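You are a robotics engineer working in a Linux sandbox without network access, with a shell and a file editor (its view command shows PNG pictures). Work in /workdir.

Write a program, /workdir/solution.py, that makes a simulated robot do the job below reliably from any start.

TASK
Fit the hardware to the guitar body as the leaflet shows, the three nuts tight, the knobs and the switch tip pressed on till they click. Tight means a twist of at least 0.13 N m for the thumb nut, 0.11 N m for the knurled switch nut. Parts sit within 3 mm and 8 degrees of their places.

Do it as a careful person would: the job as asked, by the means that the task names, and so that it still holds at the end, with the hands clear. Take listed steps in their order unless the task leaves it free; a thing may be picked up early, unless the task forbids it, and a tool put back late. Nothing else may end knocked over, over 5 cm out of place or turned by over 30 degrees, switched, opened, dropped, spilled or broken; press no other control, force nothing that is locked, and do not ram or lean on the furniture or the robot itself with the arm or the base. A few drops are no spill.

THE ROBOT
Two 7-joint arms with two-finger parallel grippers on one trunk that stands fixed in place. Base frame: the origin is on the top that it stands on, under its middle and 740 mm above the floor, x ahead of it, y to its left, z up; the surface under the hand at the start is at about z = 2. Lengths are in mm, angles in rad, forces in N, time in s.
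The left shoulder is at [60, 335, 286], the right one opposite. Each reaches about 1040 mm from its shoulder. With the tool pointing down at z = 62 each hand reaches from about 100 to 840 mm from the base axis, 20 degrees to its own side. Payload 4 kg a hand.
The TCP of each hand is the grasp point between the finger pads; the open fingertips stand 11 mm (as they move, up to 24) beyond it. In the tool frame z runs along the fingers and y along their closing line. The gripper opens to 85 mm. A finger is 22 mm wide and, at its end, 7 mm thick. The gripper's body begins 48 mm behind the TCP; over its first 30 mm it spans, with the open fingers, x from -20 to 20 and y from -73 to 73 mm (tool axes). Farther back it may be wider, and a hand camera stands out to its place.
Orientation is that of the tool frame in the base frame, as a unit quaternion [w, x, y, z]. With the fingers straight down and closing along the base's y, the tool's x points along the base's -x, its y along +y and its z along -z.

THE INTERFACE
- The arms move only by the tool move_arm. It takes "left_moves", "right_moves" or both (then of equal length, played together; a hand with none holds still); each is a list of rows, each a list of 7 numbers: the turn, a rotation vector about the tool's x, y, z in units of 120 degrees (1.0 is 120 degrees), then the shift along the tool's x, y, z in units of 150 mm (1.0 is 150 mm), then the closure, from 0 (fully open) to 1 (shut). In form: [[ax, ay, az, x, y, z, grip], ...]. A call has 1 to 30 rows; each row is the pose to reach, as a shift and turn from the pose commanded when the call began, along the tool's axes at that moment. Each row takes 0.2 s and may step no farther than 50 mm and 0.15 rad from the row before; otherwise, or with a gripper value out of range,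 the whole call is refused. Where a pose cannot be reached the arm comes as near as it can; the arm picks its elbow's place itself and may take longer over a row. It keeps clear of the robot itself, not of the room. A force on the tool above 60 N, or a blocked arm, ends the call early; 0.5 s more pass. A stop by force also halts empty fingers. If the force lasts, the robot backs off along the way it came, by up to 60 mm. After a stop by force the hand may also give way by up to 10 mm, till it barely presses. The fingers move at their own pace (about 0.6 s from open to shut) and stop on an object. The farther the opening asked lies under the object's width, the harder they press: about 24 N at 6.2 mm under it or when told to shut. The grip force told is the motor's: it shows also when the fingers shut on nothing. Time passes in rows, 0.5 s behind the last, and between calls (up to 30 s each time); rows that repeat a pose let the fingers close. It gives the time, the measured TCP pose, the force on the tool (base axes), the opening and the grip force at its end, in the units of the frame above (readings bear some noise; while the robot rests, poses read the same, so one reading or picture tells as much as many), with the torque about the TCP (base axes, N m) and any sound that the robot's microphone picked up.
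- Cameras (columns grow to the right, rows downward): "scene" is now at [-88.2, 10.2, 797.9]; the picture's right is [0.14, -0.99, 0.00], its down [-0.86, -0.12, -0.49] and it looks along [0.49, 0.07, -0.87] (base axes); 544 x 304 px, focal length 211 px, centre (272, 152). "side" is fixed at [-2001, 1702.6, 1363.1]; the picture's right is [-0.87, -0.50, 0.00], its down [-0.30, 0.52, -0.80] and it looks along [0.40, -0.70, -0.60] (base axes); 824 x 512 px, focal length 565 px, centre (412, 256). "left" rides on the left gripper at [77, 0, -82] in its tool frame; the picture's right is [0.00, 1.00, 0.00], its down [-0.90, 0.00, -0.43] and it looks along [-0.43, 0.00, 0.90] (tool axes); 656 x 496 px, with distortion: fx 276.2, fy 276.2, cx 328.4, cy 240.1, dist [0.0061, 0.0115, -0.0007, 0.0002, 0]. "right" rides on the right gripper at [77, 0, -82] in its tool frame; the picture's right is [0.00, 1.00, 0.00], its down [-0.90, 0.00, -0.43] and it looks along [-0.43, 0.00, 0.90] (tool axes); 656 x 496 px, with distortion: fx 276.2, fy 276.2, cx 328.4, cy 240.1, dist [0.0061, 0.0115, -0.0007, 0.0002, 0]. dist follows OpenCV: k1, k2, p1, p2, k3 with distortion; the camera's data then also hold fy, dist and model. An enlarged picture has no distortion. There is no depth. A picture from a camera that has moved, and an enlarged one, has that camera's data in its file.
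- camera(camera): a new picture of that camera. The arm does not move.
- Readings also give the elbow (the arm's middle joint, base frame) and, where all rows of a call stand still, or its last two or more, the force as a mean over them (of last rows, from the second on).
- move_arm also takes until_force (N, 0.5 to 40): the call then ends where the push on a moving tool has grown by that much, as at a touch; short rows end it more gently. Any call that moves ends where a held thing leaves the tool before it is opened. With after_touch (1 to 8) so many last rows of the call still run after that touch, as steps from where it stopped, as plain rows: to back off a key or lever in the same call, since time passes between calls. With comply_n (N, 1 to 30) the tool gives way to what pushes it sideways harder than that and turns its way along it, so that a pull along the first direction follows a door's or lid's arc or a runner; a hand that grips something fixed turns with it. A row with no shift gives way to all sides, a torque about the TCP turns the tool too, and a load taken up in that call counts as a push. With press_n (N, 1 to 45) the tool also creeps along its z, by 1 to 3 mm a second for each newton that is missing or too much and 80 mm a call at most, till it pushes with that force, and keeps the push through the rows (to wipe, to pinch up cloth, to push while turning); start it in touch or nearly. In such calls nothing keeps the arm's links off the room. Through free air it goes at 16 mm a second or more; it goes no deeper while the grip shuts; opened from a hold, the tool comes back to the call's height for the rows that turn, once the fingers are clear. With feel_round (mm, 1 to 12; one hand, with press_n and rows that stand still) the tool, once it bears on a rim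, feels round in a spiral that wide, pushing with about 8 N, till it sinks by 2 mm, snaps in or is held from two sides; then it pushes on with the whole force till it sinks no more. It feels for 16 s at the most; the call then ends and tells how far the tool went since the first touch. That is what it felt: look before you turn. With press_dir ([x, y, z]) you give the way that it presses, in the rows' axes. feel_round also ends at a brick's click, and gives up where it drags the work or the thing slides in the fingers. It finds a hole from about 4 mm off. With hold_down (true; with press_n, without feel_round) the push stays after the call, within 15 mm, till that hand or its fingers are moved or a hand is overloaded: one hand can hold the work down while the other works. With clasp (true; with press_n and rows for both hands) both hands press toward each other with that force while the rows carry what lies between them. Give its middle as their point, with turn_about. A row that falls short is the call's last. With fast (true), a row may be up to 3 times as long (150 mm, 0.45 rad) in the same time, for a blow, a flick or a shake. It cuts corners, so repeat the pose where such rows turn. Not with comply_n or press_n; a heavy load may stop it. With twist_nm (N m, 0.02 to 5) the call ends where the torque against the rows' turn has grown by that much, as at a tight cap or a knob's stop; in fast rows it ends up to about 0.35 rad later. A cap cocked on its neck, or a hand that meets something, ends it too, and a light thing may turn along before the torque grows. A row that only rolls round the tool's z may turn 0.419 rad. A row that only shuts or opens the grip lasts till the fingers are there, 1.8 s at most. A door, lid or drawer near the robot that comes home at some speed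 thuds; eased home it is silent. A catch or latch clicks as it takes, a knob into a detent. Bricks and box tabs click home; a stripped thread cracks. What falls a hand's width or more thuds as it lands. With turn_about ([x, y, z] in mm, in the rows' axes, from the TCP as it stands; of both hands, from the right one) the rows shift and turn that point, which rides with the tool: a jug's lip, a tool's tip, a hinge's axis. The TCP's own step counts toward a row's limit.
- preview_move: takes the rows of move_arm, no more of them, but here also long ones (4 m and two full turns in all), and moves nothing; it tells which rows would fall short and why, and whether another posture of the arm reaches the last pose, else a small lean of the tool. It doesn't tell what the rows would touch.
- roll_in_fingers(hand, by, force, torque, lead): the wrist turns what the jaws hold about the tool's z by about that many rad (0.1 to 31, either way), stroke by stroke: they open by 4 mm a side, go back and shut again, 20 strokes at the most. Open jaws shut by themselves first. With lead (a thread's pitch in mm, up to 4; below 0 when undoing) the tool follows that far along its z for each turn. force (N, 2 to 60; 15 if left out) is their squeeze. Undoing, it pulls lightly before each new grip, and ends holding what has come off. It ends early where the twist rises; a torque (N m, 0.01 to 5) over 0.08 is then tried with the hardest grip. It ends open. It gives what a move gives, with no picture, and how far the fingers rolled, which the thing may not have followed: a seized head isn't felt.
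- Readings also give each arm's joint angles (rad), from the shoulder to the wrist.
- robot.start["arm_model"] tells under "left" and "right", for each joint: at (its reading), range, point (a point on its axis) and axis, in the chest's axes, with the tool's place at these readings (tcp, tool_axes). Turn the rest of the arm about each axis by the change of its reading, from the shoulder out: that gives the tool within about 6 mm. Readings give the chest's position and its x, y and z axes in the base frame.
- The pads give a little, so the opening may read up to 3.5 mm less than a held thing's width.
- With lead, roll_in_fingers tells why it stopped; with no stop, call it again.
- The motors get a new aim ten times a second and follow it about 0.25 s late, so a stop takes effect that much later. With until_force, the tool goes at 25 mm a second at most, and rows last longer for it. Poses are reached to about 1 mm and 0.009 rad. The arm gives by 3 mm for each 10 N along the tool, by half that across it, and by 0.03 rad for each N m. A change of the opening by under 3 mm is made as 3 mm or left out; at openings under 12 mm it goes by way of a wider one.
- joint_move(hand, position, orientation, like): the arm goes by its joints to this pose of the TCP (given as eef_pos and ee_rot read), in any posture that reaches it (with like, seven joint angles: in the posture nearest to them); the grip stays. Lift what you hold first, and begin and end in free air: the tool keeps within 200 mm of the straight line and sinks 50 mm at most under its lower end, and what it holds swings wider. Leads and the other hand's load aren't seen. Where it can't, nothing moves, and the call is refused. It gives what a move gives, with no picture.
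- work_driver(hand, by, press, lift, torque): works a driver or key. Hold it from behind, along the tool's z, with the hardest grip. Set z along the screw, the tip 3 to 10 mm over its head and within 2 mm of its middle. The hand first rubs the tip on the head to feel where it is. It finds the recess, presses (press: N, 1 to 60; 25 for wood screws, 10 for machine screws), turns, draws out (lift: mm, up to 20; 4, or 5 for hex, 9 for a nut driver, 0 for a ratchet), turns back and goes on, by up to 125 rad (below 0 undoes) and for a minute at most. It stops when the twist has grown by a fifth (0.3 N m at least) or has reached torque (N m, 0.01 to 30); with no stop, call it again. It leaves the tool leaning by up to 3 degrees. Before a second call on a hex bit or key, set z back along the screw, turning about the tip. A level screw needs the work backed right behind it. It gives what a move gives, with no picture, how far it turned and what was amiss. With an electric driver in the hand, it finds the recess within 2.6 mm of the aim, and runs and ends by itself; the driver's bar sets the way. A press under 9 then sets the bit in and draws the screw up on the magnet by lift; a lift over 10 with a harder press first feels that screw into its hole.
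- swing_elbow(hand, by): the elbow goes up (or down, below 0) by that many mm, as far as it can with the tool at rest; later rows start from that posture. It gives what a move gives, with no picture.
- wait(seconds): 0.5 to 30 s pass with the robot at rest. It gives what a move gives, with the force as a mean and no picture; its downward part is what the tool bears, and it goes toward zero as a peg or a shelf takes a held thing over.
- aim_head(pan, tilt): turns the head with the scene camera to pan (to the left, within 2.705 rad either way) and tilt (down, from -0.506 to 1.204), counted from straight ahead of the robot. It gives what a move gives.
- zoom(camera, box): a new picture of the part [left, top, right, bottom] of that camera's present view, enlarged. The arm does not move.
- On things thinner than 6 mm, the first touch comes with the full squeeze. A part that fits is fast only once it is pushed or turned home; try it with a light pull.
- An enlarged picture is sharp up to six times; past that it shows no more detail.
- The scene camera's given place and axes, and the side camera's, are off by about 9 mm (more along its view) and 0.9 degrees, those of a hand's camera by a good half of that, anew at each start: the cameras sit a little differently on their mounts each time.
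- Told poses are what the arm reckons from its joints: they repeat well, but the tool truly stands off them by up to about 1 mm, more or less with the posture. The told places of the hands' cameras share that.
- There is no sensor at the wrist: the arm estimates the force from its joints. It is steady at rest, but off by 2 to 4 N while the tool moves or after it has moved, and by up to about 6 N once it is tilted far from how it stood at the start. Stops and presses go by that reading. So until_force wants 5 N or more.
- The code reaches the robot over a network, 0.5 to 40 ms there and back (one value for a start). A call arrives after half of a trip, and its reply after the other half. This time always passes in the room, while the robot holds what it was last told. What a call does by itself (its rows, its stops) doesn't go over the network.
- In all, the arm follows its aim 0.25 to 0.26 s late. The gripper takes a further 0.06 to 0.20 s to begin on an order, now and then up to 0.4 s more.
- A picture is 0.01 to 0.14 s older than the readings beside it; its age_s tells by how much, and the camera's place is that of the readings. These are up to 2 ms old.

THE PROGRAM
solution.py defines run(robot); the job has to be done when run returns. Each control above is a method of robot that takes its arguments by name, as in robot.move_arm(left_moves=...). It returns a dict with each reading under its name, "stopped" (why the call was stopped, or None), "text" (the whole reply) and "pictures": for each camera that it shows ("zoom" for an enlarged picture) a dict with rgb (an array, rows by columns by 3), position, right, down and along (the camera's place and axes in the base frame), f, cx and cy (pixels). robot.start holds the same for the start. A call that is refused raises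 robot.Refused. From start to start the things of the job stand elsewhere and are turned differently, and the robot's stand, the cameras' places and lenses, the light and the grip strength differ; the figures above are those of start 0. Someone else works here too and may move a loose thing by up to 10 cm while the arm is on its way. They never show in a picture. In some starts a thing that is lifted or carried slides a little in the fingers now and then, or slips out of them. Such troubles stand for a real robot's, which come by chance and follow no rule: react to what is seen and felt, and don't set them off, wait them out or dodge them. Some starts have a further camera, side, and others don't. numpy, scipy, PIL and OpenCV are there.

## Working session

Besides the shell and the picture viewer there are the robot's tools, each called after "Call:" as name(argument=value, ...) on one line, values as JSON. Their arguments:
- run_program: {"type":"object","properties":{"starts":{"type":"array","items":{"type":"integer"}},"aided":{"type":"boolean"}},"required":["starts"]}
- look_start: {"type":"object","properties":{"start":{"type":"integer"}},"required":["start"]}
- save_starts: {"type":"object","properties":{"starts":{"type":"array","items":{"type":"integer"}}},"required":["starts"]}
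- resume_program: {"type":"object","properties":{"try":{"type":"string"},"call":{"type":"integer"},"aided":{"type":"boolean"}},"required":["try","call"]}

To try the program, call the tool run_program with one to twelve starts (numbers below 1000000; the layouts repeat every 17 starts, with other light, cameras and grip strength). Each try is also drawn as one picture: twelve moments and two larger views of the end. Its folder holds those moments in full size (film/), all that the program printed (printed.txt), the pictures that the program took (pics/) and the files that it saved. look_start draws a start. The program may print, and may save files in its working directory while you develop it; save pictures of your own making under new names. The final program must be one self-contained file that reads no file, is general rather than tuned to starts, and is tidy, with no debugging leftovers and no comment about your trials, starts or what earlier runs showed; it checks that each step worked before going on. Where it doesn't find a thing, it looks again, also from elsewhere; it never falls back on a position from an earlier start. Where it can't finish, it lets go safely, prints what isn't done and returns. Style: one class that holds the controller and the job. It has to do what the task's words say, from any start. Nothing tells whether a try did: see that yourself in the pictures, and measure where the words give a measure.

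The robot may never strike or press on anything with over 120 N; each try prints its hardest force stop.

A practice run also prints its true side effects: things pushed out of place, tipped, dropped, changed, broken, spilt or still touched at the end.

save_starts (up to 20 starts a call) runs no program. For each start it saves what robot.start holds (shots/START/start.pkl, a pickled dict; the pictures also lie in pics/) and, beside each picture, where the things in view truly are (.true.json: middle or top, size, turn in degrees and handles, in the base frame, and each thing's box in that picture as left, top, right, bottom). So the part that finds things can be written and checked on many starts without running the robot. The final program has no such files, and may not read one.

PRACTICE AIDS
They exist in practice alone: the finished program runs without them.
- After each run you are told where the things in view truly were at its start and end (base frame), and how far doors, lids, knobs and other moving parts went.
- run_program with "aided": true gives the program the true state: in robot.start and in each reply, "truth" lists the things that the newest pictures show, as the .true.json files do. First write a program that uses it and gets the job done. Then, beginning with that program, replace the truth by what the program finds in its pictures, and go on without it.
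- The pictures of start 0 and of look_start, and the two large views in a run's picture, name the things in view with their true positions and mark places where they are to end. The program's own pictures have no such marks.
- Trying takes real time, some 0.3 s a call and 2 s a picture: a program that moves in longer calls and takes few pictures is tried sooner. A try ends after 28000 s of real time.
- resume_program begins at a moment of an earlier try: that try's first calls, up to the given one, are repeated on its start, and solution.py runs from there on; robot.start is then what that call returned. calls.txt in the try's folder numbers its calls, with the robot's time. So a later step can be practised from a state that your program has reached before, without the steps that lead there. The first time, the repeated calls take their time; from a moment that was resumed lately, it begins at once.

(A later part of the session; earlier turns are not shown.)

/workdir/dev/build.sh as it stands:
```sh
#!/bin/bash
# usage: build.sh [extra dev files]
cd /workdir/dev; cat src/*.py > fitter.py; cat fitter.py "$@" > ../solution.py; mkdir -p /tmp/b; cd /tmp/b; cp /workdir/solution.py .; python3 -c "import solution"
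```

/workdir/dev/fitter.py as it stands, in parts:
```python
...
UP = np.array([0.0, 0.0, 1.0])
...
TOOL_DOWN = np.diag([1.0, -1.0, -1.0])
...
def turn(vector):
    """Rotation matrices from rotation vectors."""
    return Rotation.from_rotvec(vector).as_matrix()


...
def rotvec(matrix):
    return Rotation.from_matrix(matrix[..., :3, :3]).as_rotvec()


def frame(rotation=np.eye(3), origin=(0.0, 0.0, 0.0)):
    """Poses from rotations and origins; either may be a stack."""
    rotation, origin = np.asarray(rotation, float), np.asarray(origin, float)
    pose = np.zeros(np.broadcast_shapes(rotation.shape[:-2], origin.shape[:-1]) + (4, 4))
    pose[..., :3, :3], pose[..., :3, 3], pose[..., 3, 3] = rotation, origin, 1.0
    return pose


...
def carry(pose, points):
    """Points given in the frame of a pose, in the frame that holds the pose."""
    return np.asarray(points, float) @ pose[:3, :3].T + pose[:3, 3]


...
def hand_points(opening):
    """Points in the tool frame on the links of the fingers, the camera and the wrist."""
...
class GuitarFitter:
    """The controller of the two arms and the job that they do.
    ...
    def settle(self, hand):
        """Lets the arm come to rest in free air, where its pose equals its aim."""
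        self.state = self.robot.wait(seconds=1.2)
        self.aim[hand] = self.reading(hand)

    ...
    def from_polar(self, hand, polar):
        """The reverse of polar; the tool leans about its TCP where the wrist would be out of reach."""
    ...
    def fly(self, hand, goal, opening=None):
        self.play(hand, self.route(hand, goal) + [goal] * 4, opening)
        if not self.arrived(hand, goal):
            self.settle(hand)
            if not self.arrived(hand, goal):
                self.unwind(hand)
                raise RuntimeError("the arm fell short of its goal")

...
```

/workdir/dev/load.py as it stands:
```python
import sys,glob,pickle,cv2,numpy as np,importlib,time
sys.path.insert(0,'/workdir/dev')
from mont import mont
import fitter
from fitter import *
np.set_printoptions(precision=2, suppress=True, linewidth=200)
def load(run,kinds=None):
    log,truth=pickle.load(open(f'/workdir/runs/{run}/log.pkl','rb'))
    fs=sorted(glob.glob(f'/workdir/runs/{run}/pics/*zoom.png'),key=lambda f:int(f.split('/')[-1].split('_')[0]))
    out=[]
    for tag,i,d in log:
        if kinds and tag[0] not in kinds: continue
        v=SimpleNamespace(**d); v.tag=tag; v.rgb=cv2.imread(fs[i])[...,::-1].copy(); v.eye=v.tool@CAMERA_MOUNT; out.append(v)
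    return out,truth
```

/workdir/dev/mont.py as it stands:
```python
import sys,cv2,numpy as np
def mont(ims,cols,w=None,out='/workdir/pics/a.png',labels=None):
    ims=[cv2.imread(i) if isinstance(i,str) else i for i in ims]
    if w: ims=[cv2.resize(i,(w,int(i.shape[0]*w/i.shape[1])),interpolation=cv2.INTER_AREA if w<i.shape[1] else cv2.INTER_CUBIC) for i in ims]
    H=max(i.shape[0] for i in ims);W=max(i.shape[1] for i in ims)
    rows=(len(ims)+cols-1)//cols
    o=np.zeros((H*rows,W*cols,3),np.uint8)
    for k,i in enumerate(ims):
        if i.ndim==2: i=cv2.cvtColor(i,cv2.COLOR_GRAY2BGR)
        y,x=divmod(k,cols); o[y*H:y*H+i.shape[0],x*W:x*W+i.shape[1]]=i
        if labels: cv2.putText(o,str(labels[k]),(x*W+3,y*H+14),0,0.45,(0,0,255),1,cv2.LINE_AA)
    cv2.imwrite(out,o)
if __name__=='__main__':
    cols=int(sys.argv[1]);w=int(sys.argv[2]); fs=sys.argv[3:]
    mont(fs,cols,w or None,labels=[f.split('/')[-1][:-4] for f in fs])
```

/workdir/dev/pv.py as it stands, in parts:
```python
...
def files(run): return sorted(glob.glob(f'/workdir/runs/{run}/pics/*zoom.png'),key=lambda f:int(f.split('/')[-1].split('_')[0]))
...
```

```bash
cd /workdir/dev; cat logged.py few.py lv.py pv.py tplan.py; ls /workdir/runs; ls /workdir/runs/012*
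```

```text
# ---- development logging
import pickle, time, traceback, re
np.set_printoptions(precision=2, suppress=True, linewidth=250)
LOG=open('log.txt','w'); VIEWS=[]; DEPTH=[0]
def say(*a): print(' '*DEPTH[0]+' '.join(str(x) for x in a),file=LOG,flush=True)
def brief(x):
    if isinstance(x,np.ndarray):
        if x.shape==(4,4): return f"<{x[:3,3]} z{x[:3,2]} yaw{np.degrees(np.arctan2(x[1,0],x[0,0])):.2f}>"
        return str(x) if x.size<8 else f"arr{x.shape}"
    if isinstance(x,SimpleNamespace):
        if hasattr(x,'skin'): return x.name
        if hasattr(x,'rgb'): return f"v{getattr(x,'index','')}"
        if hasattr(x,'home'): return f"step{[s is x for s in STEPS].index(True)}"
        return '{'+' '.join(f"{k}={brief(v)}" for k,v in vars(x).items())+'}'
    if isinstance(x,(list,tuple)): return '['+' '.join(brief(v) for v in x[:13])+']'
    if isinstance(x,float): return f"{x:.3f}".rstrip('0')
    return 'fn' if callable(x) else str(x)
class Rec:
    def __init__(s,r): s._r=r; s.start=r.start; s.Refused=r.Refused; s.nz=0; s.n=0; s.truth=[]
    def __getattr__(s,n):
        f=getattr(s._r,n)
        def g(**k):
            try: o=f(**k)
            except s.Refused as e: say('REFUSED',n,e); raise
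            s.n+=1
            if n=='zoom': s.nz+=1; s.truth=o.get('truth') or []
            h=k.get('hand') or ('left' if 'left_moves' in k else 'right')
            opt={a:b for a,b in k.items() if not a.endswith('moves')}
            extra={a:b for a,b in o.items() if not a.startswith(('left','right','chest','head')) and a not in('text','pictures','t','truth','stopped')}
            if n in('move_arm','roll_in_fingers','joint_move') and (opt or o.get('stopped') or extra):
                say(f"#{s.n} {n} {h} {brief(list(opt.values()))} -> t{o['t']} {o[h+'_eef_pos']} F{o[h+'_force']} M{o[h+'_moment']} w{o[h+'_grip_width']} STOP={o.get('stopped')} {extra}")
                if n!='move_arm' or 'press_n' in k or extra: say('   TEXT',' | '.join(l for l in o['text'].split('\n') if not l.startswith(('left_','right_','chest','head','t:','truth'))) [:700])
            return o
        return g
def traced(f,name,method):
    def g(*a,**k):
        args=brief(list(a[1:] if method else a)+list(k.values()))
        if name in NEST: say(f"{name} {args}"+(f" #{a[0].robot.n} cpu{time.process_time():.0f}" if method else '')); DEPTH[0]+=1
        try: r=f(*a,**k)
        except RuntimeError as e:
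            if name in NEST: say('!!',e)
            raise
        finally: DEPTH[0]-=name in NEST
        if name in NEST:
            if r is not None: say(' =',brief(r))
        else: say(f"{name} {args} = {brief(r)}")
        if name in AFTER: say(' ',AFTER[name](*a))
        return r
    return g
def truth_of(f,kind,p):
    c=[t for t in f.robot.truth if t['name']==kind.name]
    if not c: return ''
    t=min(c,key=lambda t:np.linalg.norm(np.array(t['centre'])-p)); return f"TRUE {t['centre']} yaw{t['yaw']} T{t['tilt']} z{t['foot_top_z']}"
NEST='calibrate find_bench measure_body take_stock examine attempt plan pick check_grip set_down locate_place insert bear_down tighten press_home inspect unwind'.split()
AFTER=dict(calibrate=lambda f,h:f"mount {f.mount[h][:3,3]-CAMERA_MOUNT[:3,3]}",
  measure_body=lambda f,*a:f"body {brief(f.body)} boards {brief(f.boards)} leaflet {brief(f.leaflet)}",
  pick=lambda f,p:f"width {f.opening(p.hand)} inhand {brief(np.linalg.inv(f.held[p.hand].grip))}",
  check_grip=lambda f,h:f"inhand {brief(np.linalg.inv(f.held[h].grip))} "+truth_of(f,f.held[h].kind,f.aim[h][:3,3])+f" est {carry(f.aim[h]@np.linalg.inv(f.held[h].grip),f.held[h].kind.middle)}",
  inspect=lambda f,h,s,b:f"inspected {brief(getattr(f,'inspected',None))} "+truth_of(f,s.kind,carry(b,s.home[:3,3]))+f" home {carry(b@s.home,s.kind.middle)}")
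for _n in NEST+['seat_of']:
    if hasattr(GuitarFitter,_n): setattr(GuitarFitter,_n,traced(getattr(GuitarFitter,_n),_n,True))
_pic=GuitarFitter.picture
def _picture(f,hand,box):
    before=f.aim[hand]; v=_pic(f,hand,box); v.index=f.robot.nz-1
    VIEWS.append(dict(index=v.index,hand=hand,tool=v.tool,eye=v.eye,focal=v.focal,centre=v.centre,opening=v.opening,joints=f.state[hand+'_joint angles'],call=f.robot.n))
    d=v.tool[:3,3]-before[:3,3]
    say(f"pic v{v.index} {hand} at {v.tool[:3,3].round()} tilt{np.degrees(tilt_of(v.tool)):.0f} aimerr {d} q{np.round(f.state[hand+'_joint angles'],1)}")
    return v
GuitarFitter.picture=_picture
_es=edge_support
def edge_support(views,pose,edges,tolerance=0.3):
    r=_es(views,pose,edges,tolerance)
    if 'part_edges' not in edges.__qualname__: say(f"support {edges.__qualname__[:12]} {r[0]:.0f}/{r[1]:.0f}={r[0]/(r[1]+1e-9):.2f}")
    return r
find_pose=traced(find_pose,'find_pose',False)
_refit=refit
def refit(views,kind,pose,spread,reaches):
    r=_refit(views,kind,pose,spread,reaches)
    if spread[0]!=5: say(f"refit {brief(views)} moved {r.pose[:3,3]-pose[:3,3]} rot {np.degrees(rotvec(r.pose@np.linalg.inv(pose)))} share {r.share:.2f}")
    return r
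_fly=GuitarFitter.fly
def _fly2(f,hand,goal,opening=None):
    try: return _fly(f,hand,goal,opening)
    except RuntimeError as e: say('FLY',e,brief(goal),'strain',f.strain(hand,goal)); raise
GuitarFitter.fly=_fly2
_unw=GuitarFitter.unwind
def _unw2(f,hand): say('stuck at',brief(f.aim[hand]),f.state[hand+'_joint angles'],f.state['text'][-300:].replace('\n','|')); _unw(f,hand)
GuitarFitter.unwind=_unw2
def run(robot):
    f=GuitarFitter(Rec(robot))
    if 'TWEAK' in globals(): TWEAK(f)
    try: f.run()
    except Exception: say(traceback.format_exc()); print(traceback.format_exc()[-600:])
    finally:
        pickle.dump(dict(views=VIEWS,body=f.body,mount=f.mount,boards=f.boards,leaflet=f.leaflet),open('log.pkl','wb')); say('END cpu',time.process_time(),'calls',f.robot.n,'pics',f.robot.nz)

ATTEMPTS=6
from load import *
from pv import files
def lv(run,*idx):
    L=pickle.load(open(f'/workdir/runs/{run}/log.pkl','rb')); F=files(run); out=[]
    for i in idx:
        v=SimpleNamespace(**[d for d in L['views'] if d['index']==i][0]); v.rgb=cv2.imread(F[i])[...,::-1].copy()
        v.tones=tones(v.rgb); v.soft=cv2.GaussianBlur(v.tones,(0,0),2); v.mount=L['mount'][v.hand]; out.append(v)
    return out,L
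def draw(v,pose,edges,col=(0,0,255),im=None):
    im=v.rgb[...,::-1].copy() if im is None else im
    for u in trace(v,pose,edges)[1]: cv2.circle(im,tuple((u*16).astype(int)),14,col,-1,cv2.LINE_AA,4)
    return im
def P(o,z,yaw):
    z=unit(np.array(z,float)); a=np.radians(yaw); x=np.array([np.cos(a),np.sin(a),0]); x[2]=-(x@z)/z[2]; x=unit(x)
    return frame(np.c_[x,np.cross(z,x),z],o)
KN={k.name:k for k in KINDS}
import sys,glob
sys.path.insert(0,'/workdir/dev')
from mont import mont
def files(run): return sorted(glob.glob(f'/workdir/runs/{run}/pics/*zoom.png'),key=lambda f:int(f.split('/')[-1].split('_')[0]))
if __name__=='__main__':
    cols,w=int(sys.argv[1]),int(sys.argv[2]); ims=[];lab=[]
    for a in sys.argv[3:]:
        if 'start' in a: run=a; F=files(run)
        else: ims.append(F[int(a)]); lab.append(run[9:]+' v'+a)
    mont(ims,cols,w,labels=lab)
from ortho import *
import traceback
start=pickle.load(open('/workdir/shots/0/start.pkl','rb'))
RES=pickle.load(open('res.pkl','rb'))
def world(r,check=False):
    V,T=survey(r); V=[prep(v) for v in V]
    f=GuitarFitter(SimpleNamespace(start=start)); b=[t for t in T if t['name']=='guitar body'][0]
    f.overview=lambda:np.array(b['centre'])+[20,-40,0]; f.survey=lambda m:V
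    def mb(views,hands=None):
        e=body_edges([],np.zeros(3),200); f.body=fit(views,f.body,e,np.zeros(3),[5,5,1,1e-4,1e-4,.03],[6,4,2.5,1.5,1]); f.draw_heights(); f.bs=np.divide(*edge_support(views,f.body,e,.6))
    f.measure_body=mb; f.log=[]
    mine=[x for x in RES if x[0]==r]
    def ex(point,kind,doubt=14,hands=None):
        for _,t,p,*_ in mine:
            k=KN[t['name']]
            if np.abs(np.array(t['centre'][:2])-point[:2]).max()<14 and (k.colour,k.round)==(kind.colour,kind.round):
                return f.note(SimpleNamespace(kind=k,pose=p.copy()))
        f.log.append(f"x {kind.name[:7]} {point[:2]-f.leaflet[:2,3]*[0,1]}"); return None
    f.examine=ex
    f.find_bench(); f.nmine=len(mine)
    return f
def job(r):
    t0=time.time(); f=world(r); out=f"{r} boards {len(f.boards)} body {f.bs:.2f} z {f.body[2,3]:.1f} parts {len(f.loose)}/{f.nmine} {time.time()-t0:.0f}s "+' '.join(f.log[:12])
    if len(sys.argv)>1:
        for s in STEPS:
            if not any(p.kind is s.kind for p in f.loose): f.done.append(s); continue
            t0=time.time()
            try:
                p=f.plan(s); g=np.linalg.inv(p.part.pose)@p.pose; c,sp,l=f.fitting(p.hand,s,p.width,g[None])
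                if p.cost>4 or len(sys.argv)>2: out+=f"\n   {s.kind.name[:10]:10s} T{tilt(p.part.pose):3.0f} {p.part.pose[:3,3].round()} {p.hand} {'direct' if p.direct else 'RELAY'} c{p.cost:.1f} w{p.width} gap{p.gap} pick{np.degrees(tilt_of(p.pose)):.0f} place{np.degrees(tilt_of(g)):.0f} lift{l[0]:.1f} tipz {carry(g,[0,0,fingertip(p.width)])} {time.time()-t0:.1f}s"
                f.loose=[q for q in f.loose if q is not p.part]
            except RuntimeError as e: out+=f"\n   {s.kind.name} FAIL {e}"
            f.done.append(s); f.draw_heights()
    return out
if __name__=='__main__':
    with Pool(2) as P:
        for o in P.imap(job,RUNS if len(sys.argv)<3 else RUNS[:2]): print(o,flush=True)
002_start0
003_start0
004_start0
005_start0
006_start0
006_start17
006_start34
007_start0
007_start7
007_start9
008_start0
009_start0
009_start14
010_start108
010_start126
010_start144
010_start162
010_start18
010_start180
010_start198
010_start216
010_start36
010_start54
010_start72
010_start90
011_start0
011_start7
012_start0
012_start7
/workdir/runs/012_start0:
calls.txt
film
film.png
log.pkl
log.txt
pics
printed.txt
solution.py

/workdir/runs/012_start7:
calls.txt
film
film.png
log.pkl
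log.txt
pics
printed.txt
solution.py
```

```bash
cd /workdir/runs; sed -n '/^attempt/,$p' 012_start7/log.txt | cut -c1-260 | head -150
```

```text
attempt [step0] #343 cpu183
 plan [step0] #343 cpu183
  = {part={kind=humbucker pose=<[ 177.79 -264.56   -0.73] z[0.01 0.01 1.  ] yaw134.56> merit=228.292 share=0.777} hand=left width=38 pose=<[ 177.99 -264.21   36.81] z[-0.01 -0.01 -1.  ] yaw44.56> gap=6. direct=True cost=2.109}
 pick [{part={kind=humbucker pose=<[ 177.79 -264.56   -0.73] z[0.01 0.01 1.  ] yaw134.56> merit=228.292 share=0.777} hand=left width=38 pose=<[ 177.99 -264.21   36.81] z[-0.01 -0.01 -1.  ] yaw44.56> gap=6. direct=True cost=2.109}] #343 cpu184
  pic v136 left at [ 178. -264.   90.] tilt1 aimerr [-0.33  0.34 -0.35] q[ 1.2  0.9 -0.3  1.2  0.2  1.1 -2.3]
  refit [v136] moved [ 0.   -0.21  0.15] rot [0.1  0.01 0.16] share 0.90
  #347 move_arm left [8.] -> t961.7 [178.0, -265.1, 37.5] F[1.2, -0.3, -0.6] M[0.15, 0.0, 0.11] w49.9 STOP=None {}
   width 38.1 inhand <[ 0.   -0.   37.54] z[ 0.  0. -1.] yaw-90.00>
 insert [left step0] #349 cpu184
  seat_of [left step0 <[365.06  24.68  45.47] z[ 0. -0.  1.] yaw-89.99>] = [<[365.06  24.68  69.01] z[-0.  0. -1.] yaw0.01> 0.502]
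  locate_place [left step0] #350 cpu184
   pic v137 left at [293. -28. 148.] tilt0 aimerr [-0.64  0.89 -0.87] q[ 0.6  0.5 -0.6  1.8  0.3  0.9 -1.3]
   pic v138 left at [294.  78. 150.] tilt0 aimerr [0.24 0.46 0.22] q[ 0.4  0.4 -0.6  2.1  0.3  0.8 -1.1]
   support body_edges.< 175/183=0.96
   = <[364.83  24.8   45.18] z[ 0. -0.  1.] yaw-90.00>
  seat_of [left step0 <[364.83  24.8   45.18] z[ 0. -0.  1.] yaw-90.00>] = [<[364.83  24.8   68.72] z[-0.  0. -1.] yaw0.00> 0.502]
  check_grip [left] #355 cpu184
   pic v139 left at [365.  25. 103.] tilt0 aimerr [ 0.35 -0.01 -0.  ] q[ 0.4  0.6 -0.5  1.8  0.4  0.8 -1.2]
   refit [v139] moved [-0.16  0.08  0.1 ] rot [-0.19  0.01  0.24] share 0.79
   refit [v139] moved [-0.24  0.07  0.05] rot [-0.19  0.02  0.24] share 0.79
   refit [v139] moved [-1.29  0.22  1.89] rot [-0.1   2.31  0.29] share 0.50
    inhand <[-0.16  0.08 37.65] z[-0. -0. -1.] yaw-89.76> TRUE [365.0, 24.0, 78.0] yaw90.0 T1 z[65.0, 92.0] est [365.05  24.75  78.08]
  seat_of [left step0 <[364.83  24.8   45.18] z[ 0. -0.  1.] yaw-90.00>] = [<[365.    24.75  68.83] z[-0.  0. -1.] yaw0.24> 0.495]
  #358 move_arm left [8.] -> t981.5 [365.0, 23.9, 69.9] F[1.0, -0.3, -1.0] M[-0.06, 0.21, 0.08] w38.1 STOP=None {}
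  = <[364.83  24.8   45.18] z[ 0. -0.  1.] yaw-90.00>
 inspect [left step0 <[364.83  24.8   45.18] z[ 0. -0.  1.] yaw-90.00>] #360 cpu184
  pic v140 left at [293.  77. 140.] tilt0 aimerr [-0.12 -0.01 -0.21] q[ 0.4  0.4 -0.6  2.1  0.3  0.8 -1.2]
  pic v141 left at [292. -29. 140.] tilt0 aimerr [-0.48 -0.19  0.77] q[ 0.6  0.6 -0.5  1.8  0.4  0.9 -1.3]
  refit [v140 v141] moved [ 0.34 -0.31  0.8 ] rot [ 0.19 -0.1  -0.05] share 0.80
  refit [v140 v141] moved [ 0.35 -0.33 -2.19] rot [ 0.15 -0.1  -0.04] share 0.80
  refit [v140 v141] moved [ 0.35 -0.35 -5.18] rot [ 0.09 -0.1  -0.05] share 0.80
  refit [v140 v141] moved [-0.64 -0.97 -2.38] rot [-1.74  0.24 -0.11] share 0.41
  refit [v140 v141] moved [ 0.49 -0.01 -0.98] rot [ 0.08 -0.67  0.04] share 0.36
  refit [v140 v141] moved [-0.61  0.96 -0.08] rot [ 3.01  0.98 -0.26] share 0.32
  = True
   inspected [0.799 [0.31 0.34 0.8 ] 0.004] TRUE [365.0, 24.0, 45.0] yaw90.0 T0 z[32.0, 58.0] home [364.83  24.8   44.18]
 = True
attempt [step1] #364 cpu185
 plan [step1] #364 cpu185
  = {part={kind=humbucker pose=<[ 562.12 -299.41   -0.11] z[-0.  0.  1.] yaw158.32> merit=237.38 share=0.815} hand=right width=70 pose=<[ 562.02 -299.3    30.97] z[ 0. -0. -1.] yaw-21.68> gap=6. direct=True cost=2.245}
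 pick [{part={kind=humbucker pose=<[ 562.12 -299.41   -0.11] z[-0.  0.  1.] yaw158.32> merit=237.38 share=0.815} hand=right width=70 pose=<[ 562.02 -299.3    30.97] z[ 0. -0. -1.] yaw-21.68> gap=6. direct=True cost=2.245}] #364 cpu185
  pic v142 right at [ 562. -300.   85.] tilt0 aimerr [ 0.21 -1.06  0.46] q[ 0.6  0.9  0.9  1.6 -0.8  1.   0.2]
  refit [v142] moved [-0.74 -0.06 -0.79] rot [-0.39 -0.1  -0.02] share 0.72
  #370 move_arm right [8.] -> t1009.1 [560.6, -298.7, 30.3] F[-1.7, -2.0, 0.8] M[0.19, -0.34, 0.07] w81.9 STOP=None {}
   width 70.1 inhand <[-0.    0.   31.07] z[ 0. -0. -1.] yaw-180.00>
 insert [right step1] #372 cpu186
  seat_of [right step1 <[365.06  24.68  45.47] z[ 0. -0.  1.] yaw-89.99>] = [<[365.09 -73.32  62.54] z[-0.  0. -1.] yaw90.01> 0.509]
  locate_place [right step1] #374 cpu186
   pic v143 right at [ 418. -146.  149.] tilt0 aimerr [-0.64 -0.64 -0.53] q[ 0.9  0.5  0.6  1.9 -0.3  0.9  1.4]
   pic v144 right at [ 312. -145.  149.] tilt0 aimerr [-0.01  0.17  0.17] q[ 1.1  0.3  0.6  2.2 -0.2  0.7  1.2]
   support body_edges.< 156/177=0.88
   = <[364.85  23.55  45.08] z[ 0. -0.  1.] yaw-89.99>
  seat_of [right step1 <[364.85  23.55  45.08] z[ 0. -0.  1.] yaw-89.99>] = [<[364.86 -74.45  62.14] z[-0.  0. -1.] yaw90.01> 0.509]
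  check_grip [right] #379 cpu186
   pic v145 right at [364. -74.  96.] tilt0 aimerr [-0.64  0.21 -0.1 ] q[ 1.1  0.5  0.5  2.  -0.4  0.7  1.3]
   refit [v145] moved [ 0.35 -0.18 -0.78] rot [ 0.55 -1.69  0.06] share 0.76
   refit [v145] moved [ 0.28 -0.18 -0.86] rot [ 0.55 -1.7   0.07] share 0.75
   refit [v145] moved [ 1.64 -0.18 -0.8 ] rot [0.55 4.29 0.1 ] share 0.76
    inhand <[ 0.35 -0.18 30.3 ] z[ 0.03  0.01 -1.  ] yaw-179.95> TRUE [364.0, -73.0, 79.0] yaw-90.0 T0 z[66.0, 93.0] est [364.18 -73.5   78.75]
  seat_of [right step1 <[364.85  23.55  45.08] z[ 0. -0.  1.] yaw-89.99>] = [<[364.76 -75.69  61.34] z[ 0.01  0.03 -1.  ] yaw90.07> 2.055]
  #382 move_arm right [8.] -> t1031.6 [365.0, -76.0, 63.4] F[-1.9, -1.4, 0.7] M[0.15, -0.22, 0.12] w70.1 STOP=None {}
  = <[364.85  23.55  45.08] z[ 0. -0.  1.] yaw-89.99>
 inspect [right step1 <[364.85  23.55  45.08] z[ 0. -0.  1.] yaw-89.99>] #384 cpu186
  pic v146 right at [365. -83. 133.] tilt2 aimerr [ 0.81 -0.07 -0.23] q[ 1.1  0.4  0.5  2.  -0.4  0.8  1.2]
  pic v147 right at [ 365. -172.  132.] tilt9 aimerr [ 0.37 -0.05  0.69] q[ 1.   0.3  0.7  2.3 -0.5  0.6  1.1]
  refit [v146 v147] moved [ 0.47 -0.17  0.39] rot [-0.37 -0.05 -0.26] share 0.79
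  refit [v146 v147] moved [ 0.47 -0.17 -2.61] rot [-0.38 -0.05 -0.26] share 0.79
  refit [v146 v147] moved [ 0.08 -2.48 -2.12] rot [-4.35  0.94 -0.09] share 0.47
  refit [v146 v147] moved [ 0.   -0.51  0.46] rot [-2.05  0.61 -0.29] share 0.36
  refit [v146 v147] moved [ 0.04 -0.38 -2.43] rot [-1.8   0.49 -0.25] share 0.35
  refit [v146 v147] moved [-0.51 -0.03 -4.38] rot [-1.06  0.7   0.18] share 0.34
  = True
   inspected [0.789 [0.17 0.47 0.39] 0.007] TRUE [365.0, -74.0, 45.0] yaw-90.0 T0 z[32.0, 58.0] home [364.86 -74.45  44.07]
 = True
attempt [step2] #388 cpu187
 plan [step2] #388 cpu187
  = {part={kind=pickup ring pose=<[ 548.63 -432.64   -0.63] z[-0. -0.  1.] yaw88.04> merit=385.494 share=0.829} hand=right width=47 pose=<[ 548.6  -432.68   23.35] z[ 0.  0. -1.] yaw-1.96> gap=6. direct=True cost=1.378}
 pick [{part={kind=pickup ring pose=<[ 548.63 -432.64   -0.63] z[-0. -0.  1.] yaw88.04> merit=385.494 share=0.829} hand=right width=47 pose=<[ 548.6  -432.68   23.35] z[ 0.  0. -1.] yaw-1.96> gap=6. direct=True cost=1.378}] #388 cpu187
  pic v148 right at [ 548. -433.   61.] tilt0 aimerr [-0.35 -0.04  1.25] q[ 0.3  0.9  0.8  1.7 -0.8  1.   0.8]
  refit [v148] moved [-0.13  0.07 -0.2 ] rot [-0.24  0.16  0.04] share 0.86
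  #392 move_arm right [8.] -> t1046.4 [548.0, -432.9, 23.8] F[-1.4, -0.3, 1.3] M[-0.05, -0.26, 0.14] w59.2 STOP=None {}
   width 46.7 inhand <[-0.    0.   23.98] z[ 0. -0. -1.] yaw-90.00>
 insert [right step2] #394 cpu187
  seat_of [right step2 <[365.06  24.68  45.47] z[ 0. -0.  1.] yaw-89.99>] = [<[365.06  24.68  69.44] z[-0.  0. -1.] yaw0.01> 0.]
  locate_place [right step2] #396 cpu187
   pic v149 right at [293. -29. 150.] tilt0 aimerr [-0.48 -0.53  0.69] q[ 1.6  0.5  1.   2.  -0.6  0.9 -0.3]
   pic v150 right at [294.  77. 149.] tilt0 aimerr [ 0.28 -0.18  0.11] q[ 1.6  0.7  1.   1.7 -0.6  1.1 -0.5]
   support body_edges.< 429/504=0.85
   = <[364.62  23.53  45.3 ] z[ 0. -0.  1.] yaw-90.03>
  seat_of [right step2 <[364.62  23.53  45.3 ] z[ 0. -0.  1.] yaw-90.03>] = [<[364.62  23.53  69.28] z[-0.  0. -1.] yaw-0.03> 0.]
  check_grip [right] #401 cpu188
   pic v151 right at [365.  23.  98.] tilt0 aimerr [ 0.4  -0.4   0.41] q[ 1.4  0.8  0.9  1.8 -0.7  1.  -0.2]
   refit [v151] moved [ 0.53  0.04 -0.1 ] rot [-0.14  0.13 -0.11] share 0.87
   refit [v151] moved [ 0.47  0.05 -0.17] rot [-0.14  0.12 -0.11] share 0.87
   refit [v151] moved [-0.42 -0.39  0.39] rot [ 0.8  -0.09  0.86] share 0.58
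    inhand <[ 0.53  0.04 23.88] z[-0. -0. -1.] yaw-90.11> TRUE [366.0, 23.0, 79.0] yaw-90.0 T0 z[74.0, 83.0] est [365.56  23.02  77.82]
  seat_of [right step2 <[364.62  23.53  45.3 ] z[ 0. -0.  1.] yaw-90.03>] = [<[364.14  23.51  69.18] z[-0.  0. -1.] yaw-0.14> 0.]
  #404 move_arm right [8.] -> t1068.8 [364.0, 23.8, 69.9] F[-0.8, 0.2, 1.5] M[-0.05, -0.22, 0.06] w46.7 STOP=None {}
  = <[364.62  23.53  45.3 ] z[ 0. -0.  1.] yaw-90.03>
 inspect [right step2 <[364.62  23.53  45.3 ] z[ 0. -0.  1.] yaw-90.03>] #406 cpu188
  pic v152 right at [293.  76. 145.] tilt0 aimerr [-0.48 -0.2   0.18] q[ 1.6  0.7  1.   1.7 -0.7  1.1 -0.5]
  pic v153 right at [293. -30. 145.] tilt0 aimerr [-0.31  0.16  0.03] q[ 1.6  0.5  1.   2.  -0.6  0.9 -0.3]
  refit [v152 v153] moved [-0.16  0.1  -0.51] rot [0.15 0.23 0.34] share 0.75
  refit [v152 v153] moved [-0.16  0.1  -3.5 ] rot [0.15 0.23 0.34] share 0.75
  refit [v152 v153] moved [-0.36  0.58 -0.5 ] rot [ 2.09 -5.64 -0.44] share 0.44
  refit [v152 v153] moved [-0.51  0.11 -1.11] rot [ 1.6  -0.11  0.34] share 0.52
  = True
   inspected [0.753 [-0.1  -0.16 -0.5 ] 0.005] TRUE [365.0, 24.0, 50.0] yaw-90.0 T0 z[46.0, 54.0] home [364.62  23.53  49.3 ]
 = True
attempt [step3] #410 cpu188
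 plan [step3] #410 cpu188
  !! there is no room for the fingers
 !! there is no room for the fingers
attempt [step3] #410 cpu189
 plan [step3] #410 cpu189
  !! there is no room for the fingers
 !! there is no room for the fingers
attempt [step3] #410 cpu189
 plan [step3] #410 cpu189
  !! there is no room for the fingers
 !! there is no room for the fingers
attempt [step3] #410 cpu189
 plan [step3] #410 cpu189
  !! there is no room for the fingers
 !! there is no room for the fingers
attempt [step3] #410 cpu189
 plan [step3] #410 cpu189
  !! there is no room for the fingers
 !! there is no room for the fingers
attempt [step3] #410 cpu189
 plan [step3] #410 cpu189
  !! there is no room for the fingers
 !! there is no room for the fingers
END cpu 189.642971228 calls 413 pics 154
```

View /workdir/runs/012_start7/film.png

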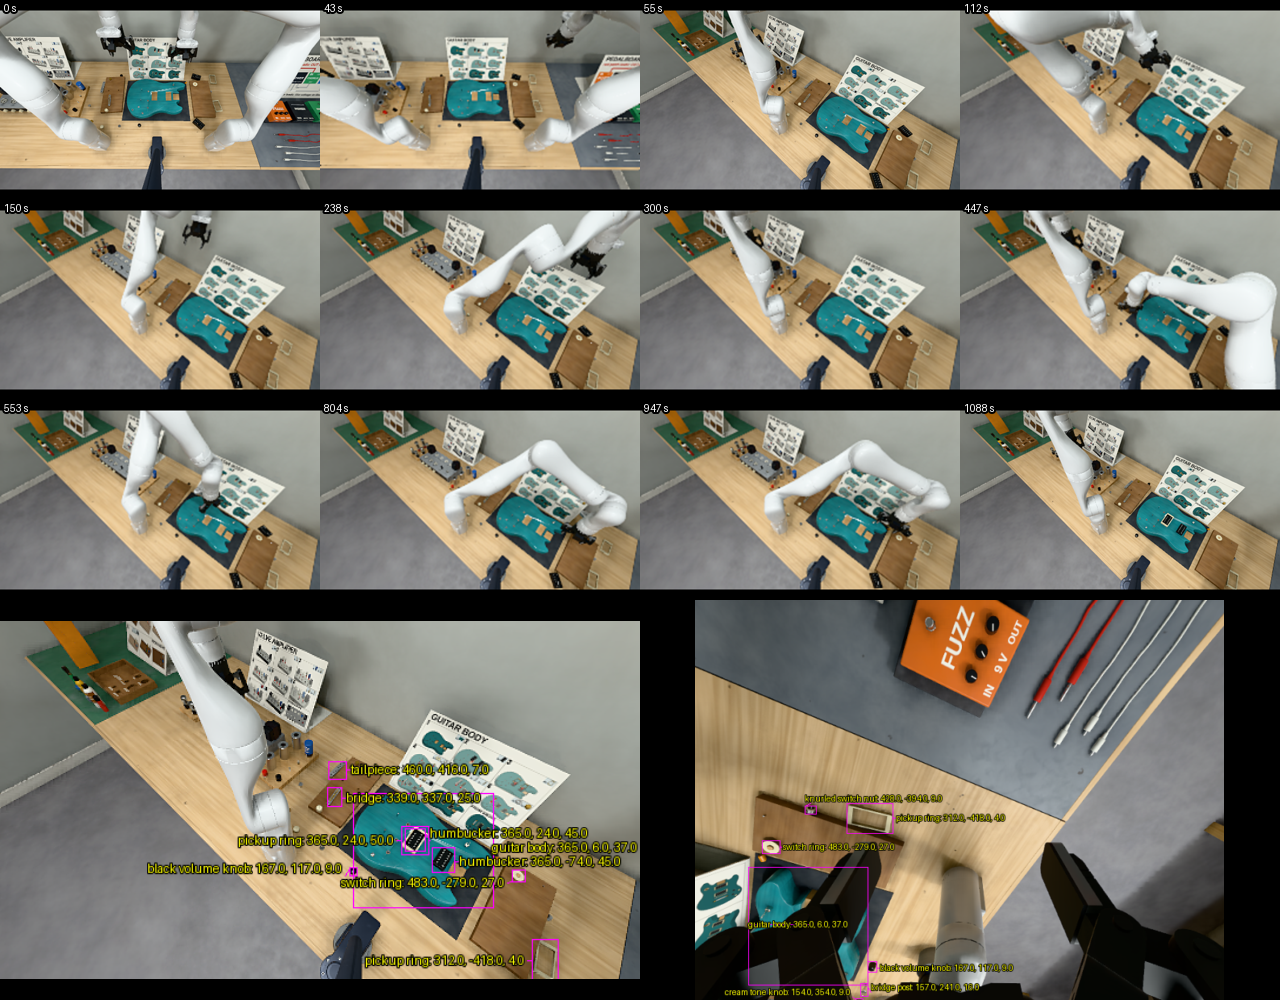

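```bash
cd /workdir/runs; grep -n "^attempt" 011_start0/log.txt 011_start7/log.txt | cut -c1-100 | head -40; sed -n '/^attempt \[step5\]/,$p' 011_start7/log.txt 011_start0/log.txt | cut -c1-220 | head -50; grep -h -B3 "FLY" 01[12]_start*/log.txt | grep -E "FLY|stuck" | cut -c1-200 | head -50
```

```text
   FLY the arm fell short of its goal <[184.99 335.72 105.12] z[ 0.04  0.14 -0.99] yaw39.70> strain 0.0758516511992848
 FLY the arm fell short of its goal <[ 206.96 -658.6   330.  ] z[-0.  0. -1.] yaw-65.89> strain 1.1102230246251598e-17
   FLY the arm fell short of its goal <[ 176.07 -282.83  108.39] z[-0.29 -0.07 -0.96] yaw-79.88> strain 0.13118682609918358
  FLY the arm fell short of its goal <[ 564.47 -281.1    90.62] z[ 0.01  0.01 -1.  ] yaw-50.42> strain 0.09697995737180717
  FLY the arm fell short of its goal <[ 191.91 -282.34   94.81] z[ 0.24 -0.16 -0.96] yaw51.96> strain 0.9262189579917776
  FLY it slipped out of the fingers <[365.15 -73.85  98.35] z[-0.  0. -1.] yaw0.04> strain 0.0697294209681647
  FLY the arm fell short of its goal <[383.13 -83.52 255.62] z[-0.07 -0.01 -1.  ] yaw-0.25> strain 0.0630176112206585
   FLY the arm fell short of its goal <[207.06 658.5  330.  ] z[-0. -0. -1.] yaw65.89> strain 2.2204460492503197e-17
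   FLY the arm fell short of its goal <[200.29 342.37  97.82] z[ 0.02  0.15 -0.99] yaw100.19> strain 0.09302753708605707
   FLY the arm fell short of its goal <[207.06 658.5  330.  ] z[-0. -0. -1.] yaw65.89> strain 2.2204460492503197e-17grep: 011_start0/log.txt: No such file or directory
grep: 011_start7/log.txt: No such file or directory
sed: can't read 011_start7/log.txt: No such file or directory
sed: can't read 011_start0/log.txt: No such file or directory
```

```bash
cd /workdir/runs; ls 011_start0 011_start7; wc -l 011*/printed.txt; grep -n "bridge post" 011_start*/printed.txt | head -20 | cut -c1-200; ls 011_start7/pics | tail -5; ls 011_start0/pics | tail -3
```

```text
011_start0:
calls.txt
film
film.png
pics
printed.txt
solution.py

011_start7:
calls.txt
film
film.png
pics
printed.txt
solution.py
  15 011_start0/printed.txt
  16 011_start7/printed.txt
  31 total
011_start0/printed.txt:6:bridge post: the arm fell short of its goal
011_start0/printed.txt:7:bridge post: the body is not where it seemed to be
011_start0/printed.txt:8:bridge post: the body is not where it seemed to be
011_start0/printed.txt:9:bridge post: the body is not where it seemed to be
011_start0/printed.txt:10:bridge post: the body is not where it seemed to be
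011_start0/printed.txt:11:bridge post: the body is not where it seemed to be
011_start0/printed.txt:12:bridge post: the body is not where it seemed to be
011_start0/printed.txt:13:bridge post: the body is not where it seemed to be
011_start0/printed.txt:14:bridge post: it slipped out of the fingers
011_start0/printed.txt:15:Not fitted: bridge post, bridge post, tailpiece, bridge, knurled switch nut, thumb nut, thumb nut, switch tip, cream tone knob, cream tone knob, black volume knob, black volu
011_start7/printed.txt:16:Not fitted: pickup ring, switch ring, bridge post, bridge post, tailpiece, bridge, knurled switch nut, thumb nut, thumb nut, switch tip, cream tone knob, cream tone knob, bla
513_zoom.png
519_zoom.json
519_zoom.png
521_zoom.json
521_zoom.png
630_zoom.png
632_zoom.json
632_zoom.png
```

```bash
cd /workdir/dev; python3 - <<'E'
from pv import *
F=files('011_start0'); print(len(F))
E
python3 pv.py 6 220 011_start0 $(seq 130 165); cat ../runs/011_start0/printed.txt | cut -c1-100
```

```text
194
the bench: the arm fell short of its goal
the bench: the arm fell short of its goal
the bench: the arm fell short of its goal
pickup ring: the arm fell short of its goal
switch ring: the arm fell short of its goal
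bridge post: the arm fell short of its goal
bridge post: the body is not where it seemed to be
bridge post: the body is not where it seemed to be
bridge post: the body is not where it seemed to be
bridge post: the body is not where it seemed to be
bridge post: the body is not where it seemed to be
bridge post: the body is not where it seemed to be
bridge post: the body is not where it seemed to be
bridge post: it slipped out of the fingers
Not fitted: bridge post, bridge post, tailpiece, bridge, knurled switch nut, thumb nut, thumb nut, s
```

View /workdir/pics/a.png

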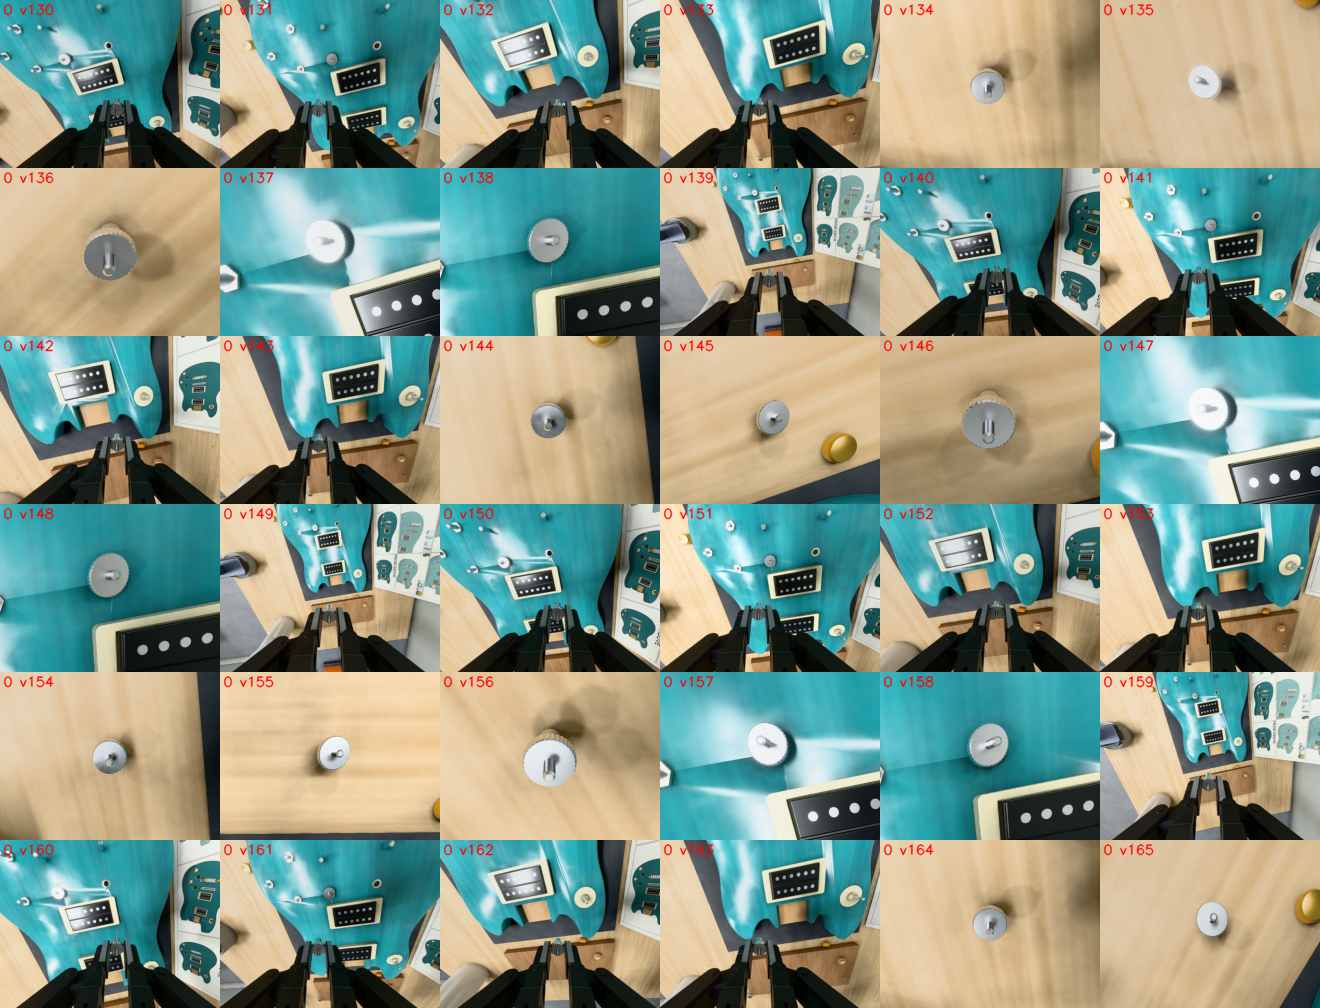

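```bash
cd /workdir/dev; cat > exp1.py <<'E'

def run(robot):
    np.set_printoptions(precision=2, suppress=True, linewidth=250)
    f=GuitarFitter(robot); L=open('log.txt','w')
    def say(*a): print(*a,file=L,flush=True)
    def rows(hand,poses):
        s=np.linalg.inv(f.aim[hand])@np.array(poses)
        return np.c_[rotvec(s)/np.radians(120),s[:,:3,3]/150,np.zeros(len(s))].tolist()
    f.fly('left',f.from_polar('left',[1.15,450,300,0,0,0])); f.parked['left']=True
    say('q',f.state['left_joint angles'],f.state['left_elbow'],f.state['t'])
    f.state=robot.swing_elbow(hand='left',by=200); say('swing',f.state['left_joint angles'],f.state['left_elbow'],f.state['t'],f.state['text'][-300:])
    f.state=robot.swing_elbow(hand='right',by=200); say('swing',f.state['right_joint angles'],f.state['right_elbow'],f.state['t'])
    f.fly('right',frame(turn(1.0*UP)@TOOL_DOWN,[280,200,170]))
    say('q',f.state['right_joint angles'],f.state['right_elbow'],f.state['t'])
    first=True
    sh=f.shoulder['left']
    for ang in (-1.2,-0.6,0,0.5):
      for yaw in (-60,0,60,120,180):
        out=[]
        for r in (220,190,160,140,120,100):
            p=sh+[r*np.cos(ang),r*np.sin(ang),0]
            R=turn(np.radians(yaw)*UP)@TOOL_DOWN
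            poses=[frame(R,[280,200,170]),frame(R,[p[0],p[1],170]),frame(R,[p[0],p[1],40])]
            try:
                o=robot.preview_move(right_moves=rows('right',poses))
            except robot.Refused as e: say('REF',e); continue
            if first or r==100 and yaw==0: say({k:v for k,v in o.items() if k!='pictures'}); first=False
            hp=np.array([np.hypot(*(carry(q,hand_points(85))-sh)[:,:2].T).min() for q in poses]).min()
            out.append(f"{r}/{hp:.0f}:{o['text'][:60]!r}")
        say(ang,yaw,*out)
    f.settle('right'); say('t',f.state['t'])
E
./build.sh exp1.py
```

```text
(no output)
```

Call:
run_program(starts=[0])

```text
start 0: the program ran to its end; ended at 25 s after 127 calls; force stops 0; side effects: none; picture: runs/013_start0/film.png
truly, at the start (base frame, mm): guitar body middle [365.0, 7.0, 37.0], turned -90.0 degrees; humbucker middle [565.0, -281.0, 13.0], turned 40.0 degrees; pickup ring middle [361.0, -260.0, 22.0], turned -179.0 degrees; humbucker middle [208.0, -295.0, 26.0], turned 55.0 degrees; pickup ring middle [446.0, -422.0, 15.0], turned 22.0 degrees; bridge post middle [362.0, 259.0, 20.0], turned -51.0 degrees; bridge middle [164.0, 357.0, 7.0], turned -163.0 degrees; tailpiece middle [282.0, 469.0, 7.0], turned 136.0 degrees; switch ring middle [483.0, -279.0, 27.0], turned -90.0 degrees; thumb nut middle [155.0, 195.0, 6.0], turned -21.0 degrees; black volume knob middle [293.0, 346.0, 27.0], turned -16.0 degrees; cream tone knob middle [565.0, 312.0, 9.0], turned 156.0 degrees; thumb nut middle [182.0, 128.0, 6.0], turned -76.0 degrees; black volume knob middle [413.0, 245.0, 10.0], turned 122.0 degrees; cream tone knob middle [253.0, 335.0, 27.0], turned 21.0 degrees; knurled switch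 nut middle [216.0, -409.0, 4.0], turned -21.0 degrees
truly, at the end (base frame, mm): guitar body middle [365.0, 7.0, 37.0], turned -90.0 degrees; humbucker middle [565.0, -281.0, 13.0], turned 40.0 degrees; pickup ring middle [361.0, -260.0, 22.0], turned -179.0 degrees; bridge post middle [113.0, 160.0, 16.0], turned -146.0 degrees; humbucker middle [208.0, -295.0, 26.0], turned 55.0 degrees; bridge post middle [362.0, 259.0, 20.0], turned -51.0 degrees; bridge middle [164.0, 357.0, 7.0], turned -163.0 degrees; tailpiece middle [282.0, 469.0, 7.0], turned 136.0 degrees; switch ring middle [483.0, -279.0, 27.0], turned -90.0 degrees; thumb nut middle [155.0, 195.0, 6.0], turned -21.0 degrees; black volume knob middle [293.0, 346.0, 27.0], turned -16.0 degrees; cream tone knob middle [565.0, 312.0, 9.0], turned 156.0 degrees; thumb nut middle [182.0, 128.0, 6.0], turned -76.0 degrees; black volume knob middle [413.0, 245.0, 10.0], turned 122.0 degrees; cream tone knob middle [253.0, 335.0, 27.0], turned 21.0 degrees; switch tip middle [452.0, -235.0, 6.0], turned 78.0 degrees
```

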